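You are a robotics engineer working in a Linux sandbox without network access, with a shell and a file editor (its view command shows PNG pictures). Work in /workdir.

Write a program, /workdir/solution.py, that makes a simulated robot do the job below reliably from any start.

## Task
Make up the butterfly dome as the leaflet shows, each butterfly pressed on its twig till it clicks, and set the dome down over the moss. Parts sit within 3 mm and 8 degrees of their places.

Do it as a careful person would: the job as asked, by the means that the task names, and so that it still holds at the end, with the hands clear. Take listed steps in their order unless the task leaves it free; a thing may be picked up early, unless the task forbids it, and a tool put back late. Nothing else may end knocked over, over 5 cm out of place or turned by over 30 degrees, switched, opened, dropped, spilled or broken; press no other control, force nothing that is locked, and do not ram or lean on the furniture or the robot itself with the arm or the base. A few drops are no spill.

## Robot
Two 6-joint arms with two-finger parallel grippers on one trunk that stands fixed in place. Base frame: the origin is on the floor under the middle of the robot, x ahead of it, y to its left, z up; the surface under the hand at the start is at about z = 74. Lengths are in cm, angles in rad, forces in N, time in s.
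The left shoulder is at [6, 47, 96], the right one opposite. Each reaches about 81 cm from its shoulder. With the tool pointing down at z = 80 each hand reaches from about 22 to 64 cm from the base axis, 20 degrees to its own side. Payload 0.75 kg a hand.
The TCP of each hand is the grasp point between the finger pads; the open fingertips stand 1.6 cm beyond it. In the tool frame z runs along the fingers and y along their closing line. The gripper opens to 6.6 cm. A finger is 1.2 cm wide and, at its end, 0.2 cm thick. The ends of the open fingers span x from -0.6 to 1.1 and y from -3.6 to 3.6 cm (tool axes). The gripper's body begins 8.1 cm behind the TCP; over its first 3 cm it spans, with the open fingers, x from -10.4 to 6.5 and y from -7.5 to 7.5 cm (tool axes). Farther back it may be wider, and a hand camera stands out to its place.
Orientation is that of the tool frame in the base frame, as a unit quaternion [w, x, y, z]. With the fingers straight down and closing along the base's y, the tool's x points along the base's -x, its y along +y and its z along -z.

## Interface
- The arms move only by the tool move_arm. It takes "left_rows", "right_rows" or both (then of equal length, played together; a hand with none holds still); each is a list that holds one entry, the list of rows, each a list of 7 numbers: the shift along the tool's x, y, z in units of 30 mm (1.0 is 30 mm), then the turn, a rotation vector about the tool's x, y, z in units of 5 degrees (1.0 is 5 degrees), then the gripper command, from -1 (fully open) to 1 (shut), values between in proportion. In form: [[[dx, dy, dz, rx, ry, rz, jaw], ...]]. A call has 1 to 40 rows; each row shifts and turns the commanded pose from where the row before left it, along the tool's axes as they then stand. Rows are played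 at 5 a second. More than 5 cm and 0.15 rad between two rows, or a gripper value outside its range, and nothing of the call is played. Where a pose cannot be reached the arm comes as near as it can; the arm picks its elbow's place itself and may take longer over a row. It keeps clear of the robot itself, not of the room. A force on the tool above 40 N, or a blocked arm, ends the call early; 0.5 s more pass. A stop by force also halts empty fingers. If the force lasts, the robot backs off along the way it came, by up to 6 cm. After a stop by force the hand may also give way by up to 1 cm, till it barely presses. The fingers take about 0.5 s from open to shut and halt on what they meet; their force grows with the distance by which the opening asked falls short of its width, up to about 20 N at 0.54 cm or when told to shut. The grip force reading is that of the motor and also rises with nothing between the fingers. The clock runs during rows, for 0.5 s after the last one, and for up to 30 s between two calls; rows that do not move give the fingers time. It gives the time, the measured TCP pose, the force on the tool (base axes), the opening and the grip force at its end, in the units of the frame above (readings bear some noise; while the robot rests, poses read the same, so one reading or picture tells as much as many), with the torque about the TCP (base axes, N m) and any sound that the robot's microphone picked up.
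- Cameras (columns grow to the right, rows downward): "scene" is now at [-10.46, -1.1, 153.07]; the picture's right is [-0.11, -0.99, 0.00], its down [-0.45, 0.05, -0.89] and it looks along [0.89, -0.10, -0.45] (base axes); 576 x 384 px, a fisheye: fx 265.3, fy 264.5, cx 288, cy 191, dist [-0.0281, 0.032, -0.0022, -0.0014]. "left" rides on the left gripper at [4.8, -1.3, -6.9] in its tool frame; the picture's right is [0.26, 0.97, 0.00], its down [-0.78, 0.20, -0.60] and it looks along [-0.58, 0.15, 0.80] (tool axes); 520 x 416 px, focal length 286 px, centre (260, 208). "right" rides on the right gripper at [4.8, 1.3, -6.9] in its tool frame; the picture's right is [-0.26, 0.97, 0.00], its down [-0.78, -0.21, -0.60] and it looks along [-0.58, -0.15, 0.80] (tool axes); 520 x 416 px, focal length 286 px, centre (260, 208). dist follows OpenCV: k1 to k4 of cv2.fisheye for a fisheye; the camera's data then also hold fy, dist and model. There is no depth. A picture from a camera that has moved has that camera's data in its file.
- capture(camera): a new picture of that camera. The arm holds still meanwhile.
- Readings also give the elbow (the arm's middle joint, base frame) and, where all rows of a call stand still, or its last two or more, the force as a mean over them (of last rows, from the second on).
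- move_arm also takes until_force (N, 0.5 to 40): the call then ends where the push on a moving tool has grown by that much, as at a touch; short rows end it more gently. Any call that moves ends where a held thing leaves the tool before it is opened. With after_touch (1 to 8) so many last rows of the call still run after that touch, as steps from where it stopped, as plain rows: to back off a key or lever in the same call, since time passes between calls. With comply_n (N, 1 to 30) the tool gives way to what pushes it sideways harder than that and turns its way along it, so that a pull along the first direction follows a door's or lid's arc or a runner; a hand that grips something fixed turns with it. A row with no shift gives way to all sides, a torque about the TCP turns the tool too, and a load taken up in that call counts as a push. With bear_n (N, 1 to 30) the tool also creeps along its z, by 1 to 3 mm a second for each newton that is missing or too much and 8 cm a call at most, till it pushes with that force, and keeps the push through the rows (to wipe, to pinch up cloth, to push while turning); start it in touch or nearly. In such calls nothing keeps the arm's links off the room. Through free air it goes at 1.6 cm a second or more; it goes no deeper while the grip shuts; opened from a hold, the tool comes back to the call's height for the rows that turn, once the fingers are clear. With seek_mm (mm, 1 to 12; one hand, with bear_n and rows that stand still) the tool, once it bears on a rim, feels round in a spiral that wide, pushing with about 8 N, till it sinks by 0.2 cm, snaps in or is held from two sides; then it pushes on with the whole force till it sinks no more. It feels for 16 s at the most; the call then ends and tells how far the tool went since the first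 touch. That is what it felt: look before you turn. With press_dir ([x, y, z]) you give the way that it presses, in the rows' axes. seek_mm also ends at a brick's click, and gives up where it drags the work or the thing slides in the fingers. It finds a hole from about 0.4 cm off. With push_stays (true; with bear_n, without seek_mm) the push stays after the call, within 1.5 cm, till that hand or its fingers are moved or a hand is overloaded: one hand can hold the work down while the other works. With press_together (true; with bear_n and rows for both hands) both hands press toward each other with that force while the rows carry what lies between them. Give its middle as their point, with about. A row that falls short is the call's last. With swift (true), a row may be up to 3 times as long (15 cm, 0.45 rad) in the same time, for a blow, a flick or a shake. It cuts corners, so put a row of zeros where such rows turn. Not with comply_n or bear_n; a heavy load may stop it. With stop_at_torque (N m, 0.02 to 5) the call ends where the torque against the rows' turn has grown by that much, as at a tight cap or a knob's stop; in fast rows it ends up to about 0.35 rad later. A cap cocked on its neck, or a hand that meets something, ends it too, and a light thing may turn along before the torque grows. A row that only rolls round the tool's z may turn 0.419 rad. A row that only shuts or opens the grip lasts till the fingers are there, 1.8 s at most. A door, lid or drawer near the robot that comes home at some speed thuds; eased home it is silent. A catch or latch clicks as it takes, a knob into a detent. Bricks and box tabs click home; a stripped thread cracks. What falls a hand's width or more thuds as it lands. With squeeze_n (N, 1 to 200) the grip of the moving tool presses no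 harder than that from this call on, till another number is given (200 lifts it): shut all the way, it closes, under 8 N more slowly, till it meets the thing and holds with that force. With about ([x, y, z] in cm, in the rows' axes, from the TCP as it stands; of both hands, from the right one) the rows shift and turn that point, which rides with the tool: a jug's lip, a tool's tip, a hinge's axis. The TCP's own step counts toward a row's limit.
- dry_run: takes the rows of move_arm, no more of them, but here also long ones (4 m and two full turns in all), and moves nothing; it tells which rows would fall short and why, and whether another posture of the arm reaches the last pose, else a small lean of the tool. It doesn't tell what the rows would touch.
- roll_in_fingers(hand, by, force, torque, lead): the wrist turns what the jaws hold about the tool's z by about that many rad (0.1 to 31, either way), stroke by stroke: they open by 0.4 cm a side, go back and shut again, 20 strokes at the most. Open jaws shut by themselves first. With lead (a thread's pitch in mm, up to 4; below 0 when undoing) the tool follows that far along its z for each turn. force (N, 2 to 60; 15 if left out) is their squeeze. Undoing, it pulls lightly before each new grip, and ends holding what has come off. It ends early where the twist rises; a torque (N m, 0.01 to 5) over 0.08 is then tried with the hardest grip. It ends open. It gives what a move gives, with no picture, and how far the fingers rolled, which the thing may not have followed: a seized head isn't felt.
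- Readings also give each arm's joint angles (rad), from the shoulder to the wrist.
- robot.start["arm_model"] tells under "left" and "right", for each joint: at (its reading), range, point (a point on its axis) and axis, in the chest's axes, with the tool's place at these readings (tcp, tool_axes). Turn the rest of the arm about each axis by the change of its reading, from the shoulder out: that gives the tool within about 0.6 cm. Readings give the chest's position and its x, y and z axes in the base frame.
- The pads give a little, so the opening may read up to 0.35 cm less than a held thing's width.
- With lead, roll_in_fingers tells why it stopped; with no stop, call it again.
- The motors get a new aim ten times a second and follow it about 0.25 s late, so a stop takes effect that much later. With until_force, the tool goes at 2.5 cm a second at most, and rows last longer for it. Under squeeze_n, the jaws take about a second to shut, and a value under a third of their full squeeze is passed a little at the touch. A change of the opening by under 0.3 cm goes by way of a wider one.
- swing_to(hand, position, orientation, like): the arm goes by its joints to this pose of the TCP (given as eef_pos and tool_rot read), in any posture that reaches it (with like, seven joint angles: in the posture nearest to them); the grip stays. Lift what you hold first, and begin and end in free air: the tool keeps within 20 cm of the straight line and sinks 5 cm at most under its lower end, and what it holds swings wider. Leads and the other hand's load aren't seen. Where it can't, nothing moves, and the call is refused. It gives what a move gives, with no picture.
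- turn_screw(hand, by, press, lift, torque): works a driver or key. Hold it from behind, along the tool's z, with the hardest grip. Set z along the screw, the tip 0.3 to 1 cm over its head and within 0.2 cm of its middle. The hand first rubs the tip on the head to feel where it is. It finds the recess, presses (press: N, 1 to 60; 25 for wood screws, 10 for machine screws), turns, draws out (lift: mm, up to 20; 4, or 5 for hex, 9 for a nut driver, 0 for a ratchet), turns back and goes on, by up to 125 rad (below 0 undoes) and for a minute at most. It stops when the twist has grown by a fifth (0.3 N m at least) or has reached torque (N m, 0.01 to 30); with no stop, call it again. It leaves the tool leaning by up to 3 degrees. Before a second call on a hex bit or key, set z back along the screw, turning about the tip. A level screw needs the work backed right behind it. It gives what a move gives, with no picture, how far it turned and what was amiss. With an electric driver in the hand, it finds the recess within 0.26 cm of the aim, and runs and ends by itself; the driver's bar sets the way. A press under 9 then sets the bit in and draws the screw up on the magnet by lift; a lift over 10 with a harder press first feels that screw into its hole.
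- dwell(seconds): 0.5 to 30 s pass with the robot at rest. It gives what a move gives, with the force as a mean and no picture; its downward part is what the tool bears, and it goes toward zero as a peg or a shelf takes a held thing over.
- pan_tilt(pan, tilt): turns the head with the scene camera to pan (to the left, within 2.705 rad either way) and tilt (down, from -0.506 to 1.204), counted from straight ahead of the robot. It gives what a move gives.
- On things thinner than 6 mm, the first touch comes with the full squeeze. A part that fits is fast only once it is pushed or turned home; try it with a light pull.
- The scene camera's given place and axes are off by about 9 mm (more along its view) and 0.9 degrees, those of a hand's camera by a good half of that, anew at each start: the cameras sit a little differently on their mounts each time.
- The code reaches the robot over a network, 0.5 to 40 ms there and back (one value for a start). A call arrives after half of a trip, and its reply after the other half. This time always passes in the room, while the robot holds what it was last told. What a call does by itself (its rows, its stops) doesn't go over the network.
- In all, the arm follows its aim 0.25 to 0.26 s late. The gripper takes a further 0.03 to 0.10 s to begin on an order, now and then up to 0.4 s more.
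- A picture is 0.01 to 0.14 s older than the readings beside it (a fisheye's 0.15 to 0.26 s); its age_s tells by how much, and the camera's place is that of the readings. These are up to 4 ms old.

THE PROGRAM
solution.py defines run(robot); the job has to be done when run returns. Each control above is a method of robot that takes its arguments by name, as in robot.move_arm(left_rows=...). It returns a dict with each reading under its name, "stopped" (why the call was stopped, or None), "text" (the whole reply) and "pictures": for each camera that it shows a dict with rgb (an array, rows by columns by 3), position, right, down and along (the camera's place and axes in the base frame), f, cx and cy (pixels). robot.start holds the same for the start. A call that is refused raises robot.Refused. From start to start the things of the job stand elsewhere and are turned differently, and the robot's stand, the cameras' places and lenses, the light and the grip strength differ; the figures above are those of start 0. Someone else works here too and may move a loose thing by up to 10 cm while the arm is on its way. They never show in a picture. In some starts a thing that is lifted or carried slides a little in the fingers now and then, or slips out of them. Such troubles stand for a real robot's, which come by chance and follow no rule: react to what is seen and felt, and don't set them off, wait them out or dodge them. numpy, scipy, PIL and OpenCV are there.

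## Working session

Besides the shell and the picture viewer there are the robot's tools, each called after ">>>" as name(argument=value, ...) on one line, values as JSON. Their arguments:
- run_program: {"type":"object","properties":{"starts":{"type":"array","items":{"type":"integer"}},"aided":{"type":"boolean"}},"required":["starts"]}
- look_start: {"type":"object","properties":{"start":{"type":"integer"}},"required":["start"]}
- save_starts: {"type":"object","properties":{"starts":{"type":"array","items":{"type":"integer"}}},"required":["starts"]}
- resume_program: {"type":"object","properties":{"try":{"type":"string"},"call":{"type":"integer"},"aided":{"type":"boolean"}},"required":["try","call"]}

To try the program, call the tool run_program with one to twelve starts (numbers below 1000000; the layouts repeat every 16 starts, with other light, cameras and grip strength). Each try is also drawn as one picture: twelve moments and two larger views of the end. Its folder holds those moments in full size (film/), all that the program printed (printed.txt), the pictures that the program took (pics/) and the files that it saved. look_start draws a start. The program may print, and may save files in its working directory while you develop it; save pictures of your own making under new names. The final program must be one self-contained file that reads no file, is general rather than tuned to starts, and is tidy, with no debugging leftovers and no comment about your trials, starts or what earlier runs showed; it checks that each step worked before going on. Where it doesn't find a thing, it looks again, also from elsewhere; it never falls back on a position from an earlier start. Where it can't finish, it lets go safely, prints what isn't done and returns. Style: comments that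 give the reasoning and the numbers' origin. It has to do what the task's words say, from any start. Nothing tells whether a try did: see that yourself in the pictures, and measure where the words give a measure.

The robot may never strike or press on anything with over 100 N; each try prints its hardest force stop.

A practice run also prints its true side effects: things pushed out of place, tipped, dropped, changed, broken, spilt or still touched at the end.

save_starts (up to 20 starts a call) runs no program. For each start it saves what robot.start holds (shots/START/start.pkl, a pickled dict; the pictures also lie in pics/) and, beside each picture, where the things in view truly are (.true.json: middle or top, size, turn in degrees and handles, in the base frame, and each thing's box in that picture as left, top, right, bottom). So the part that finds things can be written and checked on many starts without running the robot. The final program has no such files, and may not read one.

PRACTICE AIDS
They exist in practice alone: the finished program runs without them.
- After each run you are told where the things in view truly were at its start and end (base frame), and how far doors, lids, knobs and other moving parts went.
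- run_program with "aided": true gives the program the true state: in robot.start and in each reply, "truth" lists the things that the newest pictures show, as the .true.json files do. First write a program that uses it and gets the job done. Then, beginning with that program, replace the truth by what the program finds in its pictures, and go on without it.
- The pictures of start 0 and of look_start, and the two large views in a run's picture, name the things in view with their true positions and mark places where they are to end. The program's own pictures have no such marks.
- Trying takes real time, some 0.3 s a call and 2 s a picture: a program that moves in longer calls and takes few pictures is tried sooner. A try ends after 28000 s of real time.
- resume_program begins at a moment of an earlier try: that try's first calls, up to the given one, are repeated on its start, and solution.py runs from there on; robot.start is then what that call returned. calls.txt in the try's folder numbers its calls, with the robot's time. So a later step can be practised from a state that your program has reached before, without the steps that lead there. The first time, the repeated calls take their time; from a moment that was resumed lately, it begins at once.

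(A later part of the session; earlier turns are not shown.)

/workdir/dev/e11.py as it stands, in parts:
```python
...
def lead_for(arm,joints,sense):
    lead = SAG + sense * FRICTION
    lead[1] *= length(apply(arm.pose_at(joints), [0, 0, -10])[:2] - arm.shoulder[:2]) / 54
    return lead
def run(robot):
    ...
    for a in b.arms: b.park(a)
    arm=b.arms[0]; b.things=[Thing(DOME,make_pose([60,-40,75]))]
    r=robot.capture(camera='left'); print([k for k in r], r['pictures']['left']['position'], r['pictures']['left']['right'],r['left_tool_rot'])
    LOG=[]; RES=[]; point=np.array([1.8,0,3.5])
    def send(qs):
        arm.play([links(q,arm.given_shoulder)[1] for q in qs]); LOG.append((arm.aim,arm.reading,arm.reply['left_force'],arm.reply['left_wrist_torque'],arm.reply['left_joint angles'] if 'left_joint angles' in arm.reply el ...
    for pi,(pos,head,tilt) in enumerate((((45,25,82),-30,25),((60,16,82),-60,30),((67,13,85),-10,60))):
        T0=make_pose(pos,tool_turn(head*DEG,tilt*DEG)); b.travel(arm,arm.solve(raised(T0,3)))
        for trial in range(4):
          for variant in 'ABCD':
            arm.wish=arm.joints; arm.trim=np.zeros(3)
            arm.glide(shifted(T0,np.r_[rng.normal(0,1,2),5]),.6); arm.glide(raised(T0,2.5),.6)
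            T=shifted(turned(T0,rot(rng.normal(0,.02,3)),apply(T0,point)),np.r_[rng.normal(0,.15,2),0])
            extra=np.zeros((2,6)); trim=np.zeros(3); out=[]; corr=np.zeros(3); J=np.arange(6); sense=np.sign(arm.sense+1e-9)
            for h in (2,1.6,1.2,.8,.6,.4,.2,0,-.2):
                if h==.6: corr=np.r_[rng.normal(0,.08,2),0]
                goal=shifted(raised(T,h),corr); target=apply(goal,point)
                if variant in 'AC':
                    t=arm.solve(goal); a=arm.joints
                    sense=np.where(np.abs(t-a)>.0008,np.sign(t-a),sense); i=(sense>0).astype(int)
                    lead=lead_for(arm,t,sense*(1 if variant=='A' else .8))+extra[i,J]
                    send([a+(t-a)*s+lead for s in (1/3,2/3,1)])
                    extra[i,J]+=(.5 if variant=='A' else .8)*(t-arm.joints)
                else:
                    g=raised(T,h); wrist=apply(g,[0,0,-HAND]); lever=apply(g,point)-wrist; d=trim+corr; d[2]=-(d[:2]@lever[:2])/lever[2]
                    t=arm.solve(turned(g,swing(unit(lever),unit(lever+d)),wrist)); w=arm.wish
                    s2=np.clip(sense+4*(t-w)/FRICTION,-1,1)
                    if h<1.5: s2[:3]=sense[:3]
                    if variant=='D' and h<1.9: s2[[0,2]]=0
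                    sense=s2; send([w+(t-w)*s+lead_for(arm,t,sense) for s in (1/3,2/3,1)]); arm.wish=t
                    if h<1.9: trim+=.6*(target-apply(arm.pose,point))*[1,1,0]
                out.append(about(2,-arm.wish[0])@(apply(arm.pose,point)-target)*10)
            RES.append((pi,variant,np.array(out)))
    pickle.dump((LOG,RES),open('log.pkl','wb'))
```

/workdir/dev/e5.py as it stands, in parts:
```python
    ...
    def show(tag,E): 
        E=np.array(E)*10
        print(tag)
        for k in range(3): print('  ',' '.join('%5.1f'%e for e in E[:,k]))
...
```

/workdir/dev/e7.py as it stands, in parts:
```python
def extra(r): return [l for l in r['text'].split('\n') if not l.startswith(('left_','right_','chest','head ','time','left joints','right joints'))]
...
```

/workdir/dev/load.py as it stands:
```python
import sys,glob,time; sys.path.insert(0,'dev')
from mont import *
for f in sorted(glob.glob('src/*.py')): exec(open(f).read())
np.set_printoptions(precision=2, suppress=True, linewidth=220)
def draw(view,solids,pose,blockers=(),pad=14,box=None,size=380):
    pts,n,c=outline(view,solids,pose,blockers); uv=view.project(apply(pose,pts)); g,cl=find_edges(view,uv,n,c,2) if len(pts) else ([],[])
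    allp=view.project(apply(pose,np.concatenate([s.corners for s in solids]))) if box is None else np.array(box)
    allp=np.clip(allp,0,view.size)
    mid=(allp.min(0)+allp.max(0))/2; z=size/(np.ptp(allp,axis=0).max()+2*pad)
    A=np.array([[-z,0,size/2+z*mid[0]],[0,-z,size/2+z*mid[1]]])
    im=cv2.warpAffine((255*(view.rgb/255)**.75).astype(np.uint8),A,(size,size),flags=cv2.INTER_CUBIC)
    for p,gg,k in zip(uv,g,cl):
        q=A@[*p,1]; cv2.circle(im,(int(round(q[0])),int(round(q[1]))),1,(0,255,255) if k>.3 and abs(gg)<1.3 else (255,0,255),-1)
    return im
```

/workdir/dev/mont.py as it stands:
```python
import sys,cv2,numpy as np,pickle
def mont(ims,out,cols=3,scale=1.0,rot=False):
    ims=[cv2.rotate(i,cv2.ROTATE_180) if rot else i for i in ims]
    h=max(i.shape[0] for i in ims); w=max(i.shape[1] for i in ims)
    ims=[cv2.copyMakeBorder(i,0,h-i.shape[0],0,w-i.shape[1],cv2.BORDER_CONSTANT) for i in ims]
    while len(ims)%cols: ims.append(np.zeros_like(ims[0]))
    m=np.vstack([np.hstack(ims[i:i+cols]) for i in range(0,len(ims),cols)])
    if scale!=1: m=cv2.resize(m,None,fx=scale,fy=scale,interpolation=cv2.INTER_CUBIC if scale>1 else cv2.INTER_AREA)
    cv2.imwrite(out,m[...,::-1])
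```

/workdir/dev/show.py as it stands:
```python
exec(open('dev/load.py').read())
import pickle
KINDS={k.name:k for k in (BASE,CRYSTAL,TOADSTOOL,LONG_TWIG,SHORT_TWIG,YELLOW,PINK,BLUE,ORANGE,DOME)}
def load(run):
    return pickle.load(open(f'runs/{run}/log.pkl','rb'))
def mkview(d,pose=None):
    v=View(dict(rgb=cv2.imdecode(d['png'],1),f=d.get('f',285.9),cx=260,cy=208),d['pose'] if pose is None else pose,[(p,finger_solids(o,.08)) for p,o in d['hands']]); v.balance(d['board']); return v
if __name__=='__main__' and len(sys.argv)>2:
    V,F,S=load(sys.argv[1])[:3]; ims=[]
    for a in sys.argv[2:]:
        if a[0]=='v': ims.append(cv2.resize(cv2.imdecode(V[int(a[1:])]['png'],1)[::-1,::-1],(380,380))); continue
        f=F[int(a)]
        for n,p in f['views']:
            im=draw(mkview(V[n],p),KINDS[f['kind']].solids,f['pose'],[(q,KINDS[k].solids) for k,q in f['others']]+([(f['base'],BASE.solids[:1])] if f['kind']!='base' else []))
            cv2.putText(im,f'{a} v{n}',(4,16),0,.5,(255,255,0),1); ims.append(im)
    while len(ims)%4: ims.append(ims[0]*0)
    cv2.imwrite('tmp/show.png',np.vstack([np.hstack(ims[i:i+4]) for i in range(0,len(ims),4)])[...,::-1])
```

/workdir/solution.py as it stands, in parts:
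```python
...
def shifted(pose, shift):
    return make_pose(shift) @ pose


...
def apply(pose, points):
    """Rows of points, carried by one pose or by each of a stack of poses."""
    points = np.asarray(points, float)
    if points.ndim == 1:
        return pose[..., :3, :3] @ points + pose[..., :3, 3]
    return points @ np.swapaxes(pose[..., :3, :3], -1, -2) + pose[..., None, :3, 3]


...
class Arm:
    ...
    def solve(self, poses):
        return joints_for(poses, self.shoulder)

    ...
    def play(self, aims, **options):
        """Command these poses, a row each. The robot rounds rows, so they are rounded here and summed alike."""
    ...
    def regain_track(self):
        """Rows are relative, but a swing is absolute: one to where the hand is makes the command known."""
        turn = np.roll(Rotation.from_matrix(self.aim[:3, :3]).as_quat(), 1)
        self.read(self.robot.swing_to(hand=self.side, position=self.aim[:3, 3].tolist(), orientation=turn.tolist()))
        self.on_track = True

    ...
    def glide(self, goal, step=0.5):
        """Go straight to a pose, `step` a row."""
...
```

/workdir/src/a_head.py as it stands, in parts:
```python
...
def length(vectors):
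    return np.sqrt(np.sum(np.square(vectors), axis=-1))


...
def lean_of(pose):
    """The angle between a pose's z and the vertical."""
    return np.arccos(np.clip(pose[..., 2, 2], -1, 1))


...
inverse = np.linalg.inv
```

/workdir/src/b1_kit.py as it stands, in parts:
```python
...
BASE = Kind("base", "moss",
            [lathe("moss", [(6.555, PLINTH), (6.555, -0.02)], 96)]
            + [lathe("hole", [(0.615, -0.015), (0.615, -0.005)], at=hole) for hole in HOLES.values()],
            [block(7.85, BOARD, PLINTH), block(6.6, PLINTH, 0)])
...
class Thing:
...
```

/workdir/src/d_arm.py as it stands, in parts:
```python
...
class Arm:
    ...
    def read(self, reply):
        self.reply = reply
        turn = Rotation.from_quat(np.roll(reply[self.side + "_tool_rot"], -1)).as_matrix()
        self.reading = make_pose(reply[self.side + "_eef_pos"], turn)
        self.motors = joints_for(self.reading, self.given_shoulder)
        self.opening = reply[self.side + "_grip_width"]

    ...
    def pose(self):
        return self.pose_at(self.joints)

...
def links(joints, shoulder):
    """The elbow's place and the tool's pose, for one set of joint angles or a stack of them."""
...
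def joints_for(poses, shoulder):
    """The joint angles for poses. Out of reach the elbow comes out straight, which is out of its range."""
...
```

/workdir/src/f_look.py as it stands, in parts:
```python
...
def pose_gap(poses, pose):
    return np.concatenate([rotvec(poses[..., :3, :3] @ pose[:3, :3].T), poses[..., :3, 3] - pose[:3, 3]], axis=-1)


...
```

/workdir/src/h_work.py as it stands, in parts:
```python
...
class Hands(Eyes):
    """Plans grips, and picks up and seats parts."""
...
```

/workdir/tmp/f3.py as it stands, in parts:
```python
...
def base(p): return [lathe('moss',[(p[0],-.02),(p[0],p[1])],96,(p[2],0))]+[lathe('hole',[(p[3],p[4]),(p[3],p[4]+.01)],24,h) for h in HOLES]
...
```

>>> run_program(starts=[11,27,43], aided=true)

```text
start 11: the program crashed; ended at 13 s after 5 calls; force stops 0; side effects: none; picture: runs/016_start11/film.png
truly, at the start (base frame, cm): toadstool middle [61.3, 4.8, 77.2], turned 159.0 degrees; toadstool middle [60.2, -4.3, 77.2], turned 73.0 degrees; crystal point middle [29.5, -11.3, 76.7], turned 49.0 degrees; long twig middle [39.0, 4.5, 79.9], turned -90.0 degrees; long twig middle [51.0, 4.5, 79.9], turned -90.0 degrees; short twig middle [57.0, 4.5, 78.2], turned -90.0 degrees; short twig middle [45.0, 4.5, 78.2], turned -90.0 degrees; clear dome middle [56.8, -31.5, 83.3], turned -90.0 degrees; blue butterfly middle [45.1, -26.5, 77.0], turned -90.0 degrees; orange butterfly middle [37.6, -35.0, 77.0], turned -90.0 degrees; yellow butterfly middle [37.6, -26.5, 77.0], turned -90.0 degrees; pink butterfly middle [45.1, -35.0, 77.0], turned -90.0 degrees; mossy base middle [49.5, -11.5, 76.3], turned -90.0 degrees; butterfly dome project board middle [48.5, -11.5, 75.3], turned -90.0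 degrees
truly, at the end (base frame, cm): toadstool middle [60.2, -4.3, 77.2], turned 73.0 degrees; crystal point middle [29.5, -11.3, 76.7], turned 49.0 degrees; long twig middle [39.0, 4.5, 79.9], turned -90.0 degrees; long twig middle [51.0, 4.5, 79.9], turned -90.0 degrees; clear dome middle [56.8, -31.5, 83.3], turned -90.0 degrees; blue butterfly middle [45.1, -26.5, 77.0], turned -90.0 degrees; orange butterfly middle [37.6, -35.0, 77.0], turned -90.0 degrees; yellow butterfly middle [37.6, -26.5, 77.0], turned -90.0 degrees; pink butterfly middle [45.1, -35.0, 77.0], turned -90.0 degrees
Traceback (most recent call last):
  File "solution.py", line 1109, in run
    r=robot.capture(camera='left'); print([k for k in r], r['pictures']['left']['position'], r['pictures']['left']['right'],r['left_tool_rot'])
                                                                                                                            ~^^^^^^^^^^^^^^^^^
KeyError: 'left_tool_rot'

start 27: the program crashed; ended at 11 s after 5 calls; force stops 0; side effects: none; picture: runs/016_start27/film.png
truly, at the start (base frame, cm): crystal point middle [29.5, -11.3, 76.7], turned 49.0 degrees; long twig middle [39.0, 4.5, 79.9], turned -90.0 degrees; long twig middle [51.0, 4.5, 79.9], turned -90.0 degrees; short twig middle [45.0, 4.5, 78.2], turned -90.0 degrees; clear dome middle [56.8, -31.5, 83.3], turned -90.0 degrees; blue butterfly middle [45.1, -26.5, 77.0], turned -90.0 degrees; orange butterfly middle [37.6, -35.0, 77.0], turned -90.0 degrees; yellow butterfly middle [37.6, -26.5, 77.0], turned -90.0 degrees; pink butterfly middle [45.1, -35.0, 77.0], turned -90.0 degrees; mossy base middle [49.5, -11.5, 76.3], turned -90.0 degrees; butterfly dome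 project board middle [48.5, -11.5, 75.3], turned -90.0 degrees
truly, at the end (base frame, cm): crystal point middle [29.5, -11.3, 76.7], turned 49.0 degrees; long twig middle [39.0, 4.5, 79.9], turned -90.0 degrees; long twig middle [51.0, 4.5, 79.9], turned -90.0 degrees; clear dome middle [56.8, -31.5, 83.3], turned -90.0 degrees; blue butterfly middle [45.1, -26.5, 77.0], turned -90.0 degrees; orange butterfly middle [37.6, -35.0, 77.0], turned -90.0 degrees; yellow butterfly middle [37.6, -26.5, 77.0], turned -90.0 degrees; pink butterfly middle [45.1, -35.0, 77.0], turned -90.0 degrees
Traceback (most recent call last):
  File "solution.py", line 1109, in run
    r=robot.capture(camera='left'); print([k for k in r], r['pictures']['left']['position'], r['pictures']['left']['right'],r['left_tool_rot'])
                                                                                                                            ~^^^^^^^^^^^^^^^^^
KeyError: 'left_tool_rot'

start 43: the program crashed; ended at 13 s after 5 calls; force stops 0; side effects: none; picture: runs/016_start43/film.png
truly, at the start (base frame, cm): toadstool middle [61.3, 4.8, 77.2], turned 159.0 degrees; toadstool middle [60.2, -4.3, 77.2], turned 73.0 degrees; crystal point middle [29.5, -11.3, 76.7], turned 49.0 degrees; long twig middle [39.0, 4.5, 79.9], turned -90.0 degrees; long twig middle [51.0, 4.5, 79.9], turned -90.0 degrees; short twig middle [57.0, 4.5, 78.2], turned -90.0 degrees; short twig middle [45.0, 4.5, 78.2], turned -90.0 degrees; clear dome middle [56.8, -31.5, 83.3], turned -90.0 degrees; blue butterfly middle [45.1, -26.5, 77.0], turned -90.0 degrees; orange butterfly middle [37.6, -35.0, 77.0], turned -90.0 degrees; yellow butterfly middle [37.6, -26.5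, 77.0], turned -90.0 degrees; pink butterfly middle [45.1, -35.0, 77.0], turned -90.0 degrees; mossy base middle [49.5, -11.5, 76.3], turned -90.0 degrees; butterfly dome project board middle [48.5, -11.5, 75.3], turned -90.0 degrees
truly, at the end (base frame, cm): toadstool middle [60.2, -4.3, 77.2], turned 73.0 degrees; crystal point middle [29.5, -11.3, 76.7], turned 49.0 degrees; long twig middle [39.0, 4.5, 79.9], turned -90.0 degrees; long twig middle [51.0, 4.5, 79.9], turned -90.0 degrees; clear dome middle [56.8, -31.5, 83.3], turned -90.0 degrees; blue butterfly middle [45.1, -26.5, 77.0], turned -90.0 degrees; orange butterfly middle [37.6, -35.0, 77.0], turned -90.0 degrees; yellow butterfly middle [37.6, -26.5, 77.0], turned -90.0 degrees; pink butterfly middle [45.1, -35.0, 77.0], turned -90.0 degrees
Traceback (most recent call last):
  File "solution.py", line 1109, in run
    r=robot.capture(camera='left'); print([k for k in r], r['pictures']['left']['position'], r['pictures']['left']['right'],r['left_tool_rot'])
                                                                                                                            ~^^^^^^^^^^^^^^^^^
KeyError: 'left_tool_rot'
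```

```bash
cd /workdir; sed -i "s/,r\['left_tool_rot'\])/, r['pictures']['left'].get('age_s'))/" dev/e11.py; cat src/*.py dev/e11.py > solution.py
```

```text
(no output)
```

>>> run_program(starts=[11,27], aided=true)

```text
start 11: the program ran to its end; ended at 720 s after 537 calls; force stops 0; side effects: none; picture: runs/017_start11/film.png
truly, at the start (base frame, cm): toadstool middle [61.3, 4.8, 77.2], turned 159.0 degrees; toadstool middle [60.2, -4.3, 77.2], turned 73.0 degrees; crystal point middle [29.5, -11.3, 76.7], turned 49.0 degrees; long twig middle [39.0, 4.5, 79.9], turned -90.0 degrees; long twig middle [51.0, 4.5, 79.9], turned -90.0 degrees; short twig middle [57.0, 4.5, 78.2], turned -90.0 degrees; short twig middle [45.0, 4.5, 78.2], turned -90.0 degrees; clear dome middle [56.8, -31.5, 83.3], turned -90.0 degrees; blue butterfly middle [45.1, -26.5, 77.0], turned -90.0 degrees; orange butterfly middle [37.6, -35.0, 77.0], turned -90.0 degrees; yellow butterfly middle [37.6, -26.5, 77.0], turned -90.0 degrees; pink butterfly middle [45.1, -35.0, 77.0], turned -90.0 degrees; mossy base middle [49.5, -11.5, 76.3], turned -90.0 degrees; butterfly dome project board middle [48.5, -11.5, 75.3], turned -90.0 degrees
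truly, at the end (base frame, cm): toadstool middle [60.2, -4.3, 77.2], turned 73.0 degrees; crystal point middle [29.5, -11.3, 76.7], turned 49.0 degrees; long twig middle [39.0, 4.5, 79.9], turned -90.0 degrees; long twig middle [51.0, 4.5, 79.9], turned -90.0 degrees; clear dome middle [56.8, -31.5, 83.3], turned -90.0 degrees; blue butterfly middle [45.1, -26.5, 77.0], turned -90.0 degrees; orange butterfly middle [37.6, -35.0, 77.0], turned -90.0 degrees; yellow butterfly middle [37.6, -26.5, 77.0], turned -90.0 degrees; pink butterfly middle [45.1, -35.0, 77.0], turned -90.0 degrees; purple t-shirt middle [67.5, 39.4, 77.5], its own corners (two of the hem, then the upper outer ends) [[71.8, 39.4, 74.5], [67.5, 41.0, 74.5], [62.6, 47.4, 74.5], [68.6, 28.8, 74.7]], the middle of its top edge [62.5, 36.9, 74.5], 20% lying open; shirt basket middle [67.0, 39.0, 76.5], turned -90.0 degrees; mossy base middle [49.5, -11.5, 76.3], turned -90.0 degrees; butterfly dome project board middle [48.5, -11.5, 75.3], turned -90.0 degrees; butterfly dome leaflet middle [80.7, -17.4, 87.3], turned -100.0 degrees
['stopped', 'text', 'taken', 'truth', 'pictures'] [ 33.78  45.97 117.93] [-0.2482  0.9663 -0.0684] 0.096

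start 27: the program ran to its end; ended at 708 s after 537 calls; force stops 0; side effects: none; picture: runs/017_start27/film.png
truly, at the start (base frame, cm): crystal point middle [29.5, -11.3, 76.7], turned 49.0 degrees; long twig middle [39.0, 4.5, 79.9], turned -90.0 degrees; long twig middle [51.0, 4.5, 79.9], turned -90.0 degrees; short twig middle [45.0, 4.5, 78.2], turned -90.0 degrees; clear dome middle [56.8, -31.5, 83.3], turned -90.0 degrees; blue butterfly middle [45.1, -26.5, 77.0], turned -90.0 degrees; orange butterfly middle [37.6, -35.0, 77.0], turned -90.0 degrees; yellow butterfly middle [37.6, -26.5, 77.0], turned -90.0 degrees; pink butterfly middle [45.1, -35.0, 77.0], turned -90.0 degrees; mossy base middle [49.5, -11.5, 76.3], turned -90.0 degrees; butterfly dome project board middle [48.5, -11.5, 75.3], turned -90.0 degrees
truly, at the end (base frame, cm): crystal point middle [29.5, -11.3, 76.7], turned 49.0 degrees; long twig middle [39.0, 4.5, 79.9], turned -90.0 degrees; long twig middle [51.0, 4.5, 79.9], turned -90.0 degrees; clear dome middle [56.8, -31.5, 83.3], turned -90.0 degrees; blue butterfly middle [45.1, -26.5, 77.0], turned -90.0 degrees; orange butterfly middle [37.6, -35.0, 77.0], turned -90.0 degrees; yellow butterfly middle [37.6, -26.5, 77.0], turned -90.0 degrees; pink butterfly middle [45.1, -35.0, 77.0], turned -90.0 degrees; purple t-shirt middle [67.5, 39.4, 77.5], its own corners (two of the hem, then the upper outer ends) [[71.8, 39.4, 74.5], [67.5, 41.0, 74.5], [62.6, 47.4, 74.5], [68.6, 28.8, 74.7]], the middle of its top edge [62.5, 36.9, 74.5], 20% lying open; shirt basket middle [67.0, 39.0, 76.5], turned -90.0 degrees; mossy base middle [49.5, -11.5, 76.3], turned -90.0 degrees; butterfly dome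 project board middle [48.5, -11.5, 75.3], turned -90.0 degrees; butterfly dome leaflet middle [80.7, -17.4, 87.3], turned -100.0 degrees
['stopped', 'text', 'taken', 'truth', 'pictures'] [ 33.88  45.57 118.15] [-0.2545  0.9653 -0.0585] 0.121
```

```bash
cd /workdir; cat > tmp/a11.py <<'E'
exec(open('dev/load.py').read())
import pickle
R=[];
for r in sys.argv[1:]:
    LOG,RES=pickle.load(open(f'runs/{r}/log.pkl','rb')); R+=RES
    sh=np.array([6,47,96.]); E=[];TQ=[]
    for aim,rd,F,M,q,t in LOG:
        a=joints_for(rd,sh); c=joints_for(aim,sh); J=np.array([pose_gap(links(a+1e-5*e,sh)[1],links(a,sh)[1])/1e-5 for e in np.eye(6)])
        TQ.append(-J@np.r_[M,np.array(F)/100]); E.append(c-a)
    E=np.array(E);TQ=np.array(TQ)
    for j in range(6):
        p=np.polyfit(E[:,j],TQ[:,j],1); print(j,'K %.1f off %.2f res %.3f'%(p[0],p[1],np.std(TQ[:,j]-np.polyval(p,E[:,j]))),'e mrad',np.percentile(E[:,j]*1e3,[2,25,50,75,98]).round(1))
for pi in range(3):
    for v in sorted({r[1] for r in R}):
        X=np.array([r[2] for r in R if r[0]==pi and r[1]==v]); rms=np.sqrt((X**2).mean(0))
        print(pi,v,'r',rms[:,0].round(1),'t',rms[:,1].round(1),'z',rms[-3:,2].round(1),'max',length(X[:,-3:,:2]).max().round(1))
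E
python3 tmp/a11.py 017_start11 017_start27
```

```text
0 K 39.8 off -0.07 res 0.519 e mrad [-4.8 -1.8  0.1  2.3  5. ]
1 K 55.7 off 1.75 res 0.876 e mrad [-33.1  -8.6  -7.1  -4.9  -2.2]
2 K 171.9 off 1.19 res 0.991 e mrad [-17.   -9.8  -4.8  -1.6   2.9]
3 K 0.7 off -0.00 res 0.102 e mrad [-21.2  -9.6  -4.8   1.8  18.8]
4 K -8.4 off -0.36 res 0.780 e mrad [-10.9  -6.3  -3.7  -0.1   7.4]
5 K -0.8 off 0.01 res 0.061 e mrad [-20.8  -3.7   2.7   7.6  21.5]
0 K 76.5 off -0.00 res 0.516 e mrad [-5.9 -3.  -1.3  1.   4.5]
1 K 50.9 off 1.80 res 0.831 e mrad [-14.4  -9.1  -7.5  -5.   -2.3]
2 K 140.3 off 0.88 res 1.060 e mrad [-16.8  -7.1  -3.1  -0.2   5.6]
3 K -0.5 off -0.01 res 0.107 e mrad [-15.2  -7.1  -0.8  10.9  31.2]
4 K -4.2 off -0.31 res 0.742 e mrad [-15.9  -6.9  -2.6   1.5   8.3]
5 K -1.6 off 0.00 res 0.059 e mrad [-30.3 -10.8   0.3   6.9  17.9]
0 A r [0.7 0.6 0.5 0.2 0.6 0.5 1.1 1.2 0.4] t [0.6 0.5 0.3 0.8 0.9 1.  0.9 0.6 0.7] z [0.7 0.7 0.6] max 3.2
0 B r [0.4 0.5 0.7 0.6 1.  0.8 0.7 0.9 0.6] t [0.9 0.7 1.1 0.4 0.8 0.8 0.9 0.8 0.7] z [0.9 1.  1. ] max 2.5
0 C r [0.8 0.4 1.  0.4 1.  0.6 1.2 0.8 0.9] t [0.9 0.3 0.9 1.  0.8 0.9 1.  0.8 0.7] z [1.  0.5 0.8] max 2.8
0 D r [1.7 1.5 1.8 1.  0.9 1.1 0.9 0.7 0.9] t [0.9 0.8 0.7 0.7 0.8 0.3 0.9 0.6 1. ] z [0.9 0.7 0.9] max 2.1
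1 A r [1.1 1.3 1.  0.9 0.5 0.8 1.3 0.6 1.1] t [1.1 0.7 0.6 0.9 0.7 0.9 0.6 0.7 0.7] z [1.6 1.  1.5] max 3.0
1 B r [1.4 1.3 1.4 0.7 0.7 1.  0.8 1.2 1. ] t [1.1 0.8 0.3 0.3 1.  0.7 0.5 0.6 0.7] z [1.2 2.4 1.6] max 1.8
1 C r [1.3 1.6 1.2 1.5 1.4 1.1 0.8 1.4 0.7] t [1.7 0.6 0.6 1.2 0.9 0.5 0.9 0.6 0.6] z [0.8 2.  1. ] max 2.9
1 D r [1.1 0.9 1.3 0.8 1.3 0.6 0.8 1.2 1.1] t [1.2 1.5 0.6 0.4 0.5 0.5 0.4 0.4 0.9] z [1.7 1.5 1.3] max 3.0
2 A r [0.6 1.  0.6 0.8 0.6 0.6 0.5 0.4 0.6] t [1.3 0.7 0.7 0.9 0.7 0.6 1.  0.8 0.8] z [0.9 1.2 1.1] max 1.8
2 B r [0.8 0.9 0.9 1.  0.6 0.9 0.7 1.  0.7] t [1.  0.5 0.6 0.8 0.8 0.7 0.6 1.  0.7] z [2.9 2.1 1.8] max 2.4
2 C r [0.6 0.6 0.9 0.8 1.2 0.5 0.6 0.6 0.8] t [1.3 0.5 0.7 0.7 0.6 0.6 0.5 0.7 0.7] z [0.9 1.3 1.4] max 1.8
2 D r [0.5 0.7 0.7 0.4 0.8 0.8 0.5 0.7 0.5] t [1.1 1.3 0.8 0.3 0.6 0.5 0.5 0.5 0.6] z [2.5 2.  1.8] max 1.4
```

```bash
cd /workdir; cat > tmp/a12.py <<'E'
exec(open('dev/load.py').read())
import pickle
LOG,RES=pickle.load(open(f'runs/017_start11/log.pkl','rb')); sh=np.array([6,47,96.])
for k in (19,21,23):
    print(RES[k][:2]); a0=joints_for(LOG[9*k][1],sh)
    for i in range(9):
        aim,rd,F,M,q,t=LOG[9*k+i]; a=joints_for(rd,sh); c=joints_for(aim,sh)
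        print(((c-a0)*1e3).round(1),((c-a)*1e3).round(1),RES[k][2][i].round(1),q)
E
python3 tmp/a12.py
```

```text
(1, 'D')
[  4.3  -6.9 -13.6 -15.4  -7.5  11.4] [  4.3  -6.9 -13.6 -15.4  -7.5  11.4] [-1.   0.2 -0.3] [0.428, 0.82, 0.0, 1.121, 0.415, 0.81, -0.848]
[  2.1  -0.8  -3.8 -18.9 -15.   16.8] [ 2.5 -5.1 -6.4 -2.1  0.6  1.2] [ 1.4 -1.6  2.1] [0.428, 0.824, 0.0, 1.122, 0.433, 0.796, -0.866]
[  2.1   5.2  -1.3  -7.2 -20.1  16.1] [ 1.6 -8.2 -3.3  1.7 -5.2 -0.6] [-0.2  0.2  0.1] [0.428, 0.833, 0.0, 1.122, 0.422, 0.796, -0.864]
[  1.9  11.3   1.3 -18.8 -29.   21.7] [  1.7  -7.   -2.2 -11.6  -5.6   1.8] [0.3 0.9 1. ] [0.428, 0.838, 0.0, 1.124, 0.422, 0.785, -0.867]
[  2.   14.6   2.  -26.6 -32.2  27.5] [ 1.9 -8.  -5.7 -7.4 -0.7 -0.6] [-0.  -0.1  0. ] [0.428, 0.843, 0.0, 1.126, 0.433, 0.782, -0.874]
[  2.   17.7   3.  -28.4 -36.   30. ] [ 1.7 -7.6 -2.1 -7.5 -6.4  2.9] [-0.  -0.3  1.2] [0.428, 0.845, 0.0, 1.126, 0.436, 0.782, -0.874]
[  1.9  21.2   3.7 -28.2 -39.9  32. ] [ 2.1 -5.9 -2.9 -6.9 -6.7  6.7] [-0.1 -0.5  1.8] [0.428, 0.848, 0.0, 1.126, 0.436, 0.778, -0.874]
[  2.   24.2   5.2 -29.3 -44.6  34.2] [ 1.3 -7.7 -2.7 -2.5 -7.   2.9] [-0.1 -0.5  1. ] [0.428, 0.852, 0.0, 1.126, 0.438, 0.775, -0.878]
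[  2.1  27.8   5.1 -28.8 -47.9  35. ] [ 1.4 -6.7 -5.3  1.1 -6.1 -2.8] [-0.4 -0.6  0.9] [0.428, 0.855, 0.0, 1.126, 0.442, 0.773, -0.881]
(1, 'B')
[  2.8 -39.9   1.8 -16.6  -7.5  15. ] [  2.8 -39.9   1.8 -16.6  -7.5  15. ] [-1.8  1.3 -4.5] [0.428, 0.808, 0.0, 1.161, 0.417, 0.773, -0.869]
[  2.6  -8.    4.2 -20.1 -15.2  19.4] [ 2.2 -6.4 -5.6  0.5  3.  -1.5] [-0.1 -0.2 -0.7] [0.428, 0.806, 0.0, 1.168, 0.438, 0.757, -0.89]
[  2.6  -2.    7.  -23.2 -24.   24.2] [ 2.5 -4.7 -7.4  1.4  2.5 -1.9] [-0.5 -0.4 -0.3] [0.426, 0.812, 0.0, 1.171, 0.442, 0.75, -0.895]
[  2.8   4.8   8.2 -26.1 -31.9  28.8] [ 2.4 -7.4 -5.4  1.8 -0.1 -3.9] [-0.5 -0.3 -1.3] [0.426, 0.82, 0.0, 1.173, 0.445, 0.742, -0.901]
[  2.5   7.7   9.8 -35.7 -37.6  37.1] [ 1.9 -7.  -4.2 -6.5 -2.8  4. ] [-0.6  1.2 -0.7] [0.426, 0.822, 0.0, 1.173, 0.445, 0.74, -0.901]
[  2.8  10.9  11.  -44.7 -42.3  45.3] [  2.1  -8.1  -1.6 -16.8  -8.4  13.8] [-1.1  1.4 -1.1] [0.426, 0.827, 0.0, 1.173, 0.447, 0.738, -0.901]
[  2.6  14.3  11.4 -52.2 -47.4  51.9] [ 1.8 -5.5 -6.9 -5.1  0.9  1.9] [ 0.6 -0.2  0.5] [0.426, 0.829, 0.0, 1.176, 0.464, 0.726, -0.92]
[  2.9  17.6  12.5 -54.3 -49.8  55.1] [ 2.5 -6.1 -6.2 -5.3  3.1  4.3] [ 0.8 -0.4  0.3] [0.426, 0.833, 0.0, 1.178, 0.466, 0.723, -0.922]
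[  2.5  20.9  13.3 -50.4 -51.9  54. ] [ 2.  -8.3 -6.4 -3.3 -1.1  3.1] [-1.  -0.2 -1.7] [0.426, 0.838, 0.0, 1.178, 0.466, 0.726, -0.922]
(1, 'D')
[  4.9 -14.2   3.3 -14.6  -4.7   8.9] [  4.9 -14.2   3.3 -14.6  -4.7   8.9] [ 0.2 -0.1  0. ] [0.422, 0.808, 0.0, 1.152, 0.452, 0.784, -0.883]
[  2.4  -2.2  -1.2 -16.9 -12.5  12.7] [  2.   -8.7  -3.9 -12.7  -3.8   8.2] [ 0.3  0.1 -0.1] [0.422, 0.813, 0.0, 1.154, 0.456, 0.775, -0.885]
[  2.7   3.8   1.9 -22.3 -19.8  19.7] [  2.2  -5.2  -4.1 -12.5  -0.   10.2] [1.4 0.1 2.2] [0.422, 0.817, 0.0, 1.157, 0.461, 0.764, -0.892]
[  2.6  10.1   4.3 -24.7 -24.   24.2] [ 2.2 -4.8 -9.9 -9.4  6.6  6.6] [0.3 0.1 0.6] [0.422, 0.824, 0.0, 1.164, 0.468, 0.754, -0.899]
[  2.4  13.6   4.8 -34.  -27.8  31.1] [  1.7  -7.4  -8.5 -15.1  -5.6  13. ] [-2.7  0.2 -1.3] [0.422, 0.829, 0.0, 1.164, 0.471, 0.761, -0.901]
[  2.5  16.8   5.4 -40.2 -37.2  38. ] [ 2.  -5.9 -9.3 -8.7 -4.6  8.4] [-0.7 -1.   0.6] [0.422, 0.831, 0.0, 1.164, 0.483, 0.752, -0.911]
[  2.7  20.2   6.2 -37.7 -43.3  38.5] [ 2.5 -7.4 -5.8 -8.9 -9.9 10.4] [-0.6 -0.7  0.5] [0.422, 0.836, 0.0, 1.164, 0.483, 0.75, -0.913]
[  2.4  23.4   7.1 -39.1 -49.3  39.7] [  1.3 -10.4  -4.1  -6.6  -4.7   6.7] [ 1.1  0.2 -0.2] [0.422, 0.841, 0.0, 1.162, 0.483, 0.738, -0.913]
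[  2.7  27.1   7.3 -41.6 -49.   43. ] [  2.   -8.2  -3.4 -12.6  -4.4  12.5] [0.9 0.5 0.9] [0.422, 0.843, 0.0, 1.162, 0.483, 0.738, -0.913]
```

```bash
cd /workdir; python3 - <<'E'
s=open('dev/e11.py').read()
a=s.index("                if variant in 'AC':"); b=s.index("                out.append")
s=s[:a]+'''                if variant in 'GH':
                    t=arm.solve(goal); a=arm.joints
                    sense=np.where(np.abs(t-a)>.0008,np.sign(t-a),sense); i=(sense>0).astype(int)
                    lead=lead_for(arm,t,sense)+extra[i,J]
                    if variant=='G': send([t+lead]*4)
                    else:
                        arm.aim=links(t+lead,arm.given_shoulder)[1]; arm.regain_track(); send([])
                    extra[i,J]+=.5*(t-arm.joints)
                else:
                    if h==2: arm.glide(goal,.15); send([]); last=target
                    elif h==1.6: arm.glide(goal,.15); send([]); last=target
                    else:
                        want=target+trim; d=want-last; last=want; A=arm.aim
                        shares={'E':(1/3,2/3,1),'F':(1,1,1),'I':(1/3,2/3,1),'J':(1,),'K':np.arange(1,9)/8}[variant]
                        arm.play([shifted(A,d*s) for s in shares]); send([])
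                    if h<1.9 and variant in 'EF': trim+=.4*(target-apply(arm.pose,point))*[1,1,0]
'''+s[b:]
s=s.replace("'ABCD'","'EFGHIJK'").replace("range(4)","range(3)").replace("if h==.6: corr","if h==.6 and variant not in 'IJK': corr")
s=s.replace("    r=robot.capture","    #")
open('dev/e12.py','w').write(s)
E
cat src/*.py dev/e12.py > solution.py
```

```text
(no output)
```

>>> run_program(starts=[11,27], aided=true)

```text
start 11: the program ran to its end; ended at 970 s after 701 calls; force stops 0; side effects: none; picture: runs/018_start11/film.png
truly, at the start (base frame, cm): toadstool middle [61.3, 4.8, 77.2], turned 159.0 degrees; toadstool middle [60.2, -4.3, 77.2], turned 73.0 degrees; crystal point middle [29.5, -11.3, 76.7], turned 49.0 degrees; long twig middle [39.0, 4.5, 79.9], turned -90.0 degrees; long twig middle [51.0, 4.5, 79.9], turned -90.0 degrees; short twig middle [57.0, 4.5, 78.2], turned -90.0 degrees; short twig middle [45.0, 4.5, 78.2], turned -90.0 degrees; clear dome middle [56.8, -31.5, 83.3], turned -90.0 degrees; blue butterfly middle [45.1, -26.5, 77.0], turned -90.0 degrees; orange butterfly middle [37.6, -35.0, 77.0], turned -90.0 degrees; yellow butterfly middle [37.6, -26.5, 77.0], turned -90.0 degrees; pink butterfly middle [45.1, -35.0, 77.0], turned -90.0 degrees; mossy base middle [49.5, -11.5, 76.3], turned -90.0 degrees; butterfly dome project board middle [48.5, -11.5, 75.3], turned -90.0 degrees
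truly, at the end (base frame, cm): toadstool middle [61.3, 4.8, 77.2], turned 159.0 degrees; toadstool middle [60.2, -4.3, 77.2], turned 73.0 degrees; crystal point middle [29.5, -11.3, 76.7], turned 49.0 degrees; long twig middle [39.0, 4.5, 79.9], turned -90.0 degrees; long twig middle [51.0, 4.5, 79.9], turned -90.0 degrees; short twig middle [57.0, 4.5, 78.2], turned -90.0 degrees; short twig middle [45.0, 4.5, 78.2], turned -90.0 degrees; clear dome middle [56.8, -31.5, 83.3], turned -90.0 degrees; blue butterfly middle [45.1, -26.5, 77.0], turned -90.0 degrees; orange butterfly middle [37.6, -35.0, 77.0], turned -90.0 degrees; yellow butterfly middle [37.6, -26.5, 77.0], turned -90.0 degrees; pink butterfly middle [45.1, -35.0, 77.0], turned -90.0 degrees; purple t-shirt middle [67.5, 39.4, 77.5], its own corners (two of the hem, then the upper outer ends) [[71.8, 39.4, 74.5], [67.5, 41.0, 74.5], [62.6, 47.4, 74.5], [68.6, 28.8, 74.7]], the middle of its top edge [62.5, 36.9, 74.5], 20% lying open; shirt basket middle [67.0, 39.0, 76.5], turned -90.0 degrees; mossy base middle [49.5, -11.5, 76.3], turned -90.0 degrees; butterfly dome project board middle [48.5, -11.5, 75.3], turned -90.0 degrees

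start 27: the program ran to its end; ended at 958 s after 701 calls; force stops 0; side effects: none; picture: runs/018_start27/film.png
truly, at the start (base frame, cm): crystal point middle [29.5, -11.3, 76.7], turned 49.0 degrees; long twig middle [39.0, 4.5, 79.9], turned -90.0 degrees; long twig middle [51.0, 4.5, 79.9], turned -90.0 degrees; short twig middle [45.0, 4.5, 78.2], turned -90.0 degrees; clear dome middle [56.8, -31.5, 83.3], turned -90.0 degrees; blue butterfly middle [45.1, -26.5, 77.0], turned -90.0 degrees; orange butterfly middle [37.6, -35.0, 77.0], turned -90.0 degrees; yellow butterfly middle [37.6, -26.5, 77.0], turned -90.0 degrees; pink butterfly middle [45.1, -35.0, 77.0], turned -90.0 degrees; mossy base middle [49.5, -11.5, 76.3], turned -90.0 degrees; butterfly dome project board middle [48.5, -11.5, 75.3], turned -90.0 degrees
truly, at the end (base frame, cm): crystal point middle [29.5, -11.3, 76.7], turned 49.0 degrees; long twig middle [39.0, 4.5, 79.9], turned -90.0 degrees; long twig middle [51.0, 4.5, 79.9], turned -90.0 degrees; clear dome middle [56.8, -31.5, 83.3], turned -90.0 degrees; blue butterfly middle [45.1, -26.5, 77.0], turned -90.0 degrees; orange butterfly middle [37.6, -35.0, 77.0], turned -90.0 degrees; yellow butterfly middle [37.6, -26.5, 77.0], turned -90.0 degrees; pink butterfly middle [45.1, -35.0, 77.0], turned -90.0 degrees; purple t-shirt middle [67.5, 39.4, 77.5], its own corners (two of the hem, then the upper outer ends) [[71.8, 39.4, 74.5], [67.5, 41.0, 74.5], [62.6, 47.4, 74.5], [68.6, 28.8, 74.7]], the middle of its top edge [62.5, 36.9, 74.5], 20% lying open; shirt basket middle [67.0, 39.0, 76.5], turned -90.0 degrees; mossy base middle [49.5, -11.5, 76.3], turned -90.0 degrees; butterfly dome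 project board middle [48.5, -11.5, 75.3], turned -90.0 degrees; butterfly dome leaflet middle [80.7, -17.4, 87.3], turned -100.0 degrees
```

```bash
cd /workdir; python3 tmp/a11.py 018_start11 018_start27 | tail -21; cat > tmp/a12.py <<'E'
exec(open('dev/load.py').read())
import pickle
LOG,RES=pickle.load(open(f'runs/018_start11/log.pkl','rb')); sh=np.array([6,47,96.])
for k in (24,25,26,27):
    print(RES[k][:2]); a0=joints_for(LOG[9*k][1],sh)
    for i in range(2,9):
        aim,rd,F,M,q,t=LOG[9*k+i]; a=joints_for(rd,sh); c=joints_for(aim,sh)
        print(((c-a0)*1e3).round(0),((c-a)*1e3).round(1),RES[k][2][i].round(1),t)
E
python3 tmp/a12.py
```

```text
0 E r [0.3 1.  0.7 0.5 0.7 0.7 0.7 0.8 0.5] t [0.7 0.4 0.5 0.2 0.6 0.6 0.5 0.6 0.7] z [0.6 0.9 0.7] max 1.5
0 F r [0.7 1.  0.6 0.6 1.2 1.6 1.2 1.1 1. ] t [0.7 0.4 0.3 0.2 0.7 0.8 0.8 0.7 0.7] z [1.5 1.6 1.6] max 2.3
0 G r [0.4 0.7 0.6 0.5 0.7 1.4 0.8 0.9 0.7] t [0.5 0.8 0.5 0.5 0.7 0.2 0.8 0.9 0.7] z [0.7 0.7 0.2] max 2.1
0 H r [0.8 0.9 0.5 1.1 0.6 0.6 0.6 0.5 0.3] t [0.2 0.6 0.7 0.9 0.6 0.5 0.5 0.5 0.7] z [0.8 0.4 0.4] max 1.3
0 I r [0.6 1.3 1.2 1.  0.9 0.8 0.7 0.8 0.7] t [0.6 0.8 0.6 0.4 0.4 0.4 0.4 0.5 0.4] z [0.9 0.8 0.9] max 1.4
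0 J r [0.6 1.1 1.1 1.1 1.1 1.  0.9 1.  0.9] t [0.6 0.4 0.4 0.5 0.4 0.3 0.3 0.3 0.4] z [0.8 1.1 1.3] max 1.7
0 K r [0.4 0.8 0.6 0.5 0.7 0.7 1.  0.7 0.8] t [0.5 0.5 0.3 0.4 0.4 0.4 0.3 0.4 0.4] z [0.8 0.6 0.7] max 2.0
1 E r [1.1 0.7 1.4 1.6 1.4 1.2 1.1 1.  0.5] t [0.8 0.5 0.5 0.4 0.7 0.8 0.9 1.  1. ] z [3.  3.2 3.3] max 2.5
1 F r [1.9 1.7 1.6 1.4 1.4 1.4 1.2 1.3 1.4] t [1.1 0.9 0.6 0.5 0.3 0.4 0.5 0.5 0.6] z [3.8 3.7 3.7] max 2.2
1 G r [1.6 1.4 1.2 1.  1.5 1.1 0.9 1.2 0.4] t [0.9 1.1 0.9 0.8 0.8 0.9 0.9 0.4 0.2] z [0.8 0.8 1. ] max 2.0
1 H r [1.3 1.3 0.7 0.9 0.5 0.6 0.6 0.8 0.7] t [1.  0.6 0.4 0.8 0.7 0.6 0.5 0.4 0.3] z [0.6 0.8 0.9] max 1.7
1 I r [1.3 1.8 1.4 1.6 1.7 1.6 1.4 1.2 1.2] t [1.  0.9 0.8 0.7 0.7 0.5 0.6 0.5 0.4] z [1.5 1.3 0.9] max 2.4
1 J r [1.6 1.2 1.2 1.4 1.5 1.3 1.3 1.2 1.3] t [1.1 0.8 0.8 0.7 0.8 0.7 0.7 0.7 0.6] z [1.2 1.3 1.4] max 2.3
1 K r [1.6 1.  1.5 1.4 1.5 1.5 1.4 1.4 1.4] t [1.  0.9 0.8 0.8 0.7 0.6 0.7 0.7 0.6] z [1.7 1.5 1.6] max 2.2
2 E r [0.8 1.  1.5 1.8 1.8 1.3 0.7 0.7 0.6] t [1.3 1.  0.9 0.6 0.5 0.5 0.4 0.5 0.3] z [5.7 5.4 5.4] max 1.1
2 F r [0.7 0.9 0.9 1.2 2.  1.6 1.2 1.  0.6] t [0.9 0.5 0.7 0.9 1.1 1.  0.9 0.7 0.7] z [5.3 5.4 5.4] max 1.9
2 G r [0.8 0.5 0.7 1.1 0.5 0.4 0.3 0.4 0.3] t [0.9 0.6 0.5 0.7 0.7 0.5 0.5 0.5 0.8] z [0.9 1.2 0.9] max 1.4
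2 H r [0.7 1.  0.5 0.7 0.2 0.5 1.  0.4 0.6] t [0.8 0.7 0.6 0.8 0.6 0.5 1.3 0.9 1.1] z [1.9 0.8 1.1] max 2.1
2 I r [0.8 1.  1.3 1.5 1.7 1.8 1.8 1.8 1.9] t [1.1 1.  0.8 0.8 0.7 0.6 0.6 0.6 0.5] z [2.9 2.6 2.7] max 2.9
2 J r [0.6 0.9 1.2 1.4 1.3 1.5 1.5 1.3 1.6] t [1.2 0.9 1.  0.9 1.  0.9 0.9 0.9 0.8] z [2.1 2.2 2.6] max 2.4
2 K r [1.  1.2 1.3 1.3 1.3 1.2 1.5 1.4 1.3] t [1.  0.8 0.8 0.7 0.6 0.6 0.8 0.8 0.8] z [2.4 2.6 2.5] max 2.6
(1, 'H')
[ -7.  -1.  -6.   0. -14.   1.] [-3.7 -6.2 -3.5 -1.9 -2.   2.7] [ 0.6 -0.2  1. ] 387.6
[  0.   6.  -4.  -5. -21.   8.] [ 2.8 -5.3 -4.6  2.7 -2.3 -6.8] [ 0.2 -0.8  0.9] 388.4
[ -9.  13. -19.   3. -23.  -1.] [ -5.6  -9.5 -12.3   4.6  -4.7  -9.1] [-0.5  1.  -1.9] 389.1
[-10.  15.  -8.  -4. -28.  -1.] [-1.  -8.8 -2.9 -5.9 -0.2  3.5] [ 0.5 -1.3 -0.2] 389.9
[ -3.  17.  -7.  -9. -30.   6.] [ 5.8 -6.2 -6.1 -7.5  1.1  1.3] [-0.2 -1.1  0.4] 390.6
[ -1.  22. -15. -13. -32.  11.] [  4.2  -6.9 -12.   -9.4  -1.4   8.3] [-0.   0.4  0.2] 391.4
[ -1.  25.  -6. -18. -37.  18.] [ 3.4 -3.7 -5.6 -8.6 -0.6  5.5] [0.4 0.7 1.8] 392.1
(1, 'I')
[  5.   3.   6. -17. -22.  16.] [ 4.5 -6.5 -1.3 -5.2 -1.6  0.1] [ 0.  -1.1  0.2] 400.2
[  5.   9.   8. -21. -30.  21.] [ 5.  -5.5 -6.  -6.4  3.1  1.5] [-0.5 -0.9 -0.6] 401.4
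[  5.  12.  10. -23. -34.  24.] [ 4.6 -5.3 -8.8 -5.9  3.  -1.4] [-1.4 -0.7 -1.5] 402.5
[  5.  16.  11. -25. -38.  27.] [ 4.5 -5.  -6.8 -7.   0.9  0.1] [-1.2 -0.6 -0.8] 403.6
[  5.  19.  12. -27. -42.  30.] [ 4.  -4.4 -8.1 -2.7  2.4 -3.6] [-1.1 -0.8 -0.6] 404.8
[  5.  22.  13. -30. -45.  33.] [ 3.7 -4.3 -6.5 -3.5  0.7 -2.8] [-0.9 -0.6 -0.1] 405.9
[  5.  25.  15. -32. -49.  36.] [  3.3  -4.2 -10.2  -1.4   3.8  -5.7] [-1.5 -0.4 -1.1] 407.1
(1, 'J')
[ -3.   4.   3. -17. -22.  18.] [-2.1 -6.5 -3.9 -3.  -0.3 -0.4] [-0.4 -0.  -0.4] 414.3
[ -3.  10.   6. -20. -29.  23.] [-1.5 -3.7 -8.1 -5.4  1.8  1. ] [-1.   0.1 -0.1] 415.1
[ -3.  14.   7. -22. -33.  25.] [-1.2 -7.7 -4.2 -8.2 -1.8  4.8] [-1.2  0.1 -1.5] 415.8
[ -3.  17.   7. -24. -37.  28.] [-1.5 -5.7 -4.5 -6.2  0.4  2.1] [-0.4  0.2 -0.1] 416.6
[ -3.  20.   8. -26. -41.  30.] [-1.3 -5.  -6.  -6.8 -0.6  2.7] [-1.   0.1 -0.3] 417.3
[ -3.  23.   9. -28. -44.  33.] [-1.1 -5.6 -6.8 -7.2 -1.6  1.3] [-1.6  0.  -1. ] 418.0
[ -3.  27.  10. -30. -48.  35.] [-1.2 -3.5 -7.7 -4.9  0.5 -3.2] [-0.9 -0.1  0.3] 418.8
(1, 'K')
[ -4.   9.  -4. -10. -19.  12.] [ -2.6  -4.5 -10.2  -6.4   2.9  -0.4] [-0.6  1.1 -0.6] 427.7
[ -4.  15.  -2. -13. -27.  16.] [ -2.1  -4.9 -11.   -7.9   2.8   3.8] [-1.1  0.9 -1.2] 429.8
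[ -4.  18.  -0. -14. -31.  18.] [-2.4 -4.8 -8.2 -4.5  1.  -0.7] [-0.5  0.5 -0.1] 431.9
[ -4.  21.   1. -16. -35.  20.] [-1.9 -3.8 -9.2 -6.6  3.5  0.6] [-0.3  0.7  0.3] 434.1
[ -4.  23.   3. -18. -40.  23.] [-1.7 -6.5 -8.  -6.7  2.7 -0.9] [-0.6  0.6 -1. ] 436.2
[ -4.  26.   4. -19. -44.  25.] [-1.6 -6.1 -6.8 -5.   1.1  0.5] [-0.5  0.1 -0.3] 438.4
[ -4.  29.   6. -21. -48.  27.] [-1.1 -5.6 -8.7 -7.4  3.2  1.9] [-0.8  0.2 -0.6] 440.5
```

```bash
cd /workdir
cat > dev/fake.py <<'E'
import pickle
class FakeRobot:
    class Refused(Exception): pass
    def __init__(s,n=0): s.start=pickle.load(open(f'shots/{n}/start.pkl','rb'))
E
cat > tmp/p1.py <<'E'
import sys; sys.argv=sys.argv[:1]
exec(open('dev/show.py').read()); from fake import *
V,F,S=load('015_start14'); b=Hands(FakeRobot(14)); b.base=Thing(BASE,F[-1]['base'])
P={}
for f in F:
    if f['kind']!='base': P[f['kind'],tuple((f['pose'][:2,3]/3).round())]=f['pose']
for k,q in F[-1]['others']: print(k,(inverse(b.base.pose)@q)[:3,3],np.degrees(lean_of(q)))
E
python3 tmp/p1.py
```

```text
yellow butterfly [-1.87  3.51  3.72] 2.6952082737899294
orange butterfly [-12.11 -23.82  -1.3 ] 0.0
long twig [ 2.7  -3.08 -1.24] 0.268201272076313
long twig [ 2.65  3.22 -1.28] 0.4860425068359269
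toadstool [-0.13  0.19 -1.08] 0.5073006499328433
toadstool [-4.64  0.13 -0.79] 0.44759383821371984
blue butterfly [ -4.65 -15.28  -1.3 ] 0.0
crystal [ 5.26  0.27 -1.24] 0.8221683535827953
dome [  7.06 -20.23  -2.38] 0.0
short twig [-2.12  3.39 -1.34] 7.5756121332515525
short twig [-1.83 -3.31 -1.26] 5.920842546054953
```

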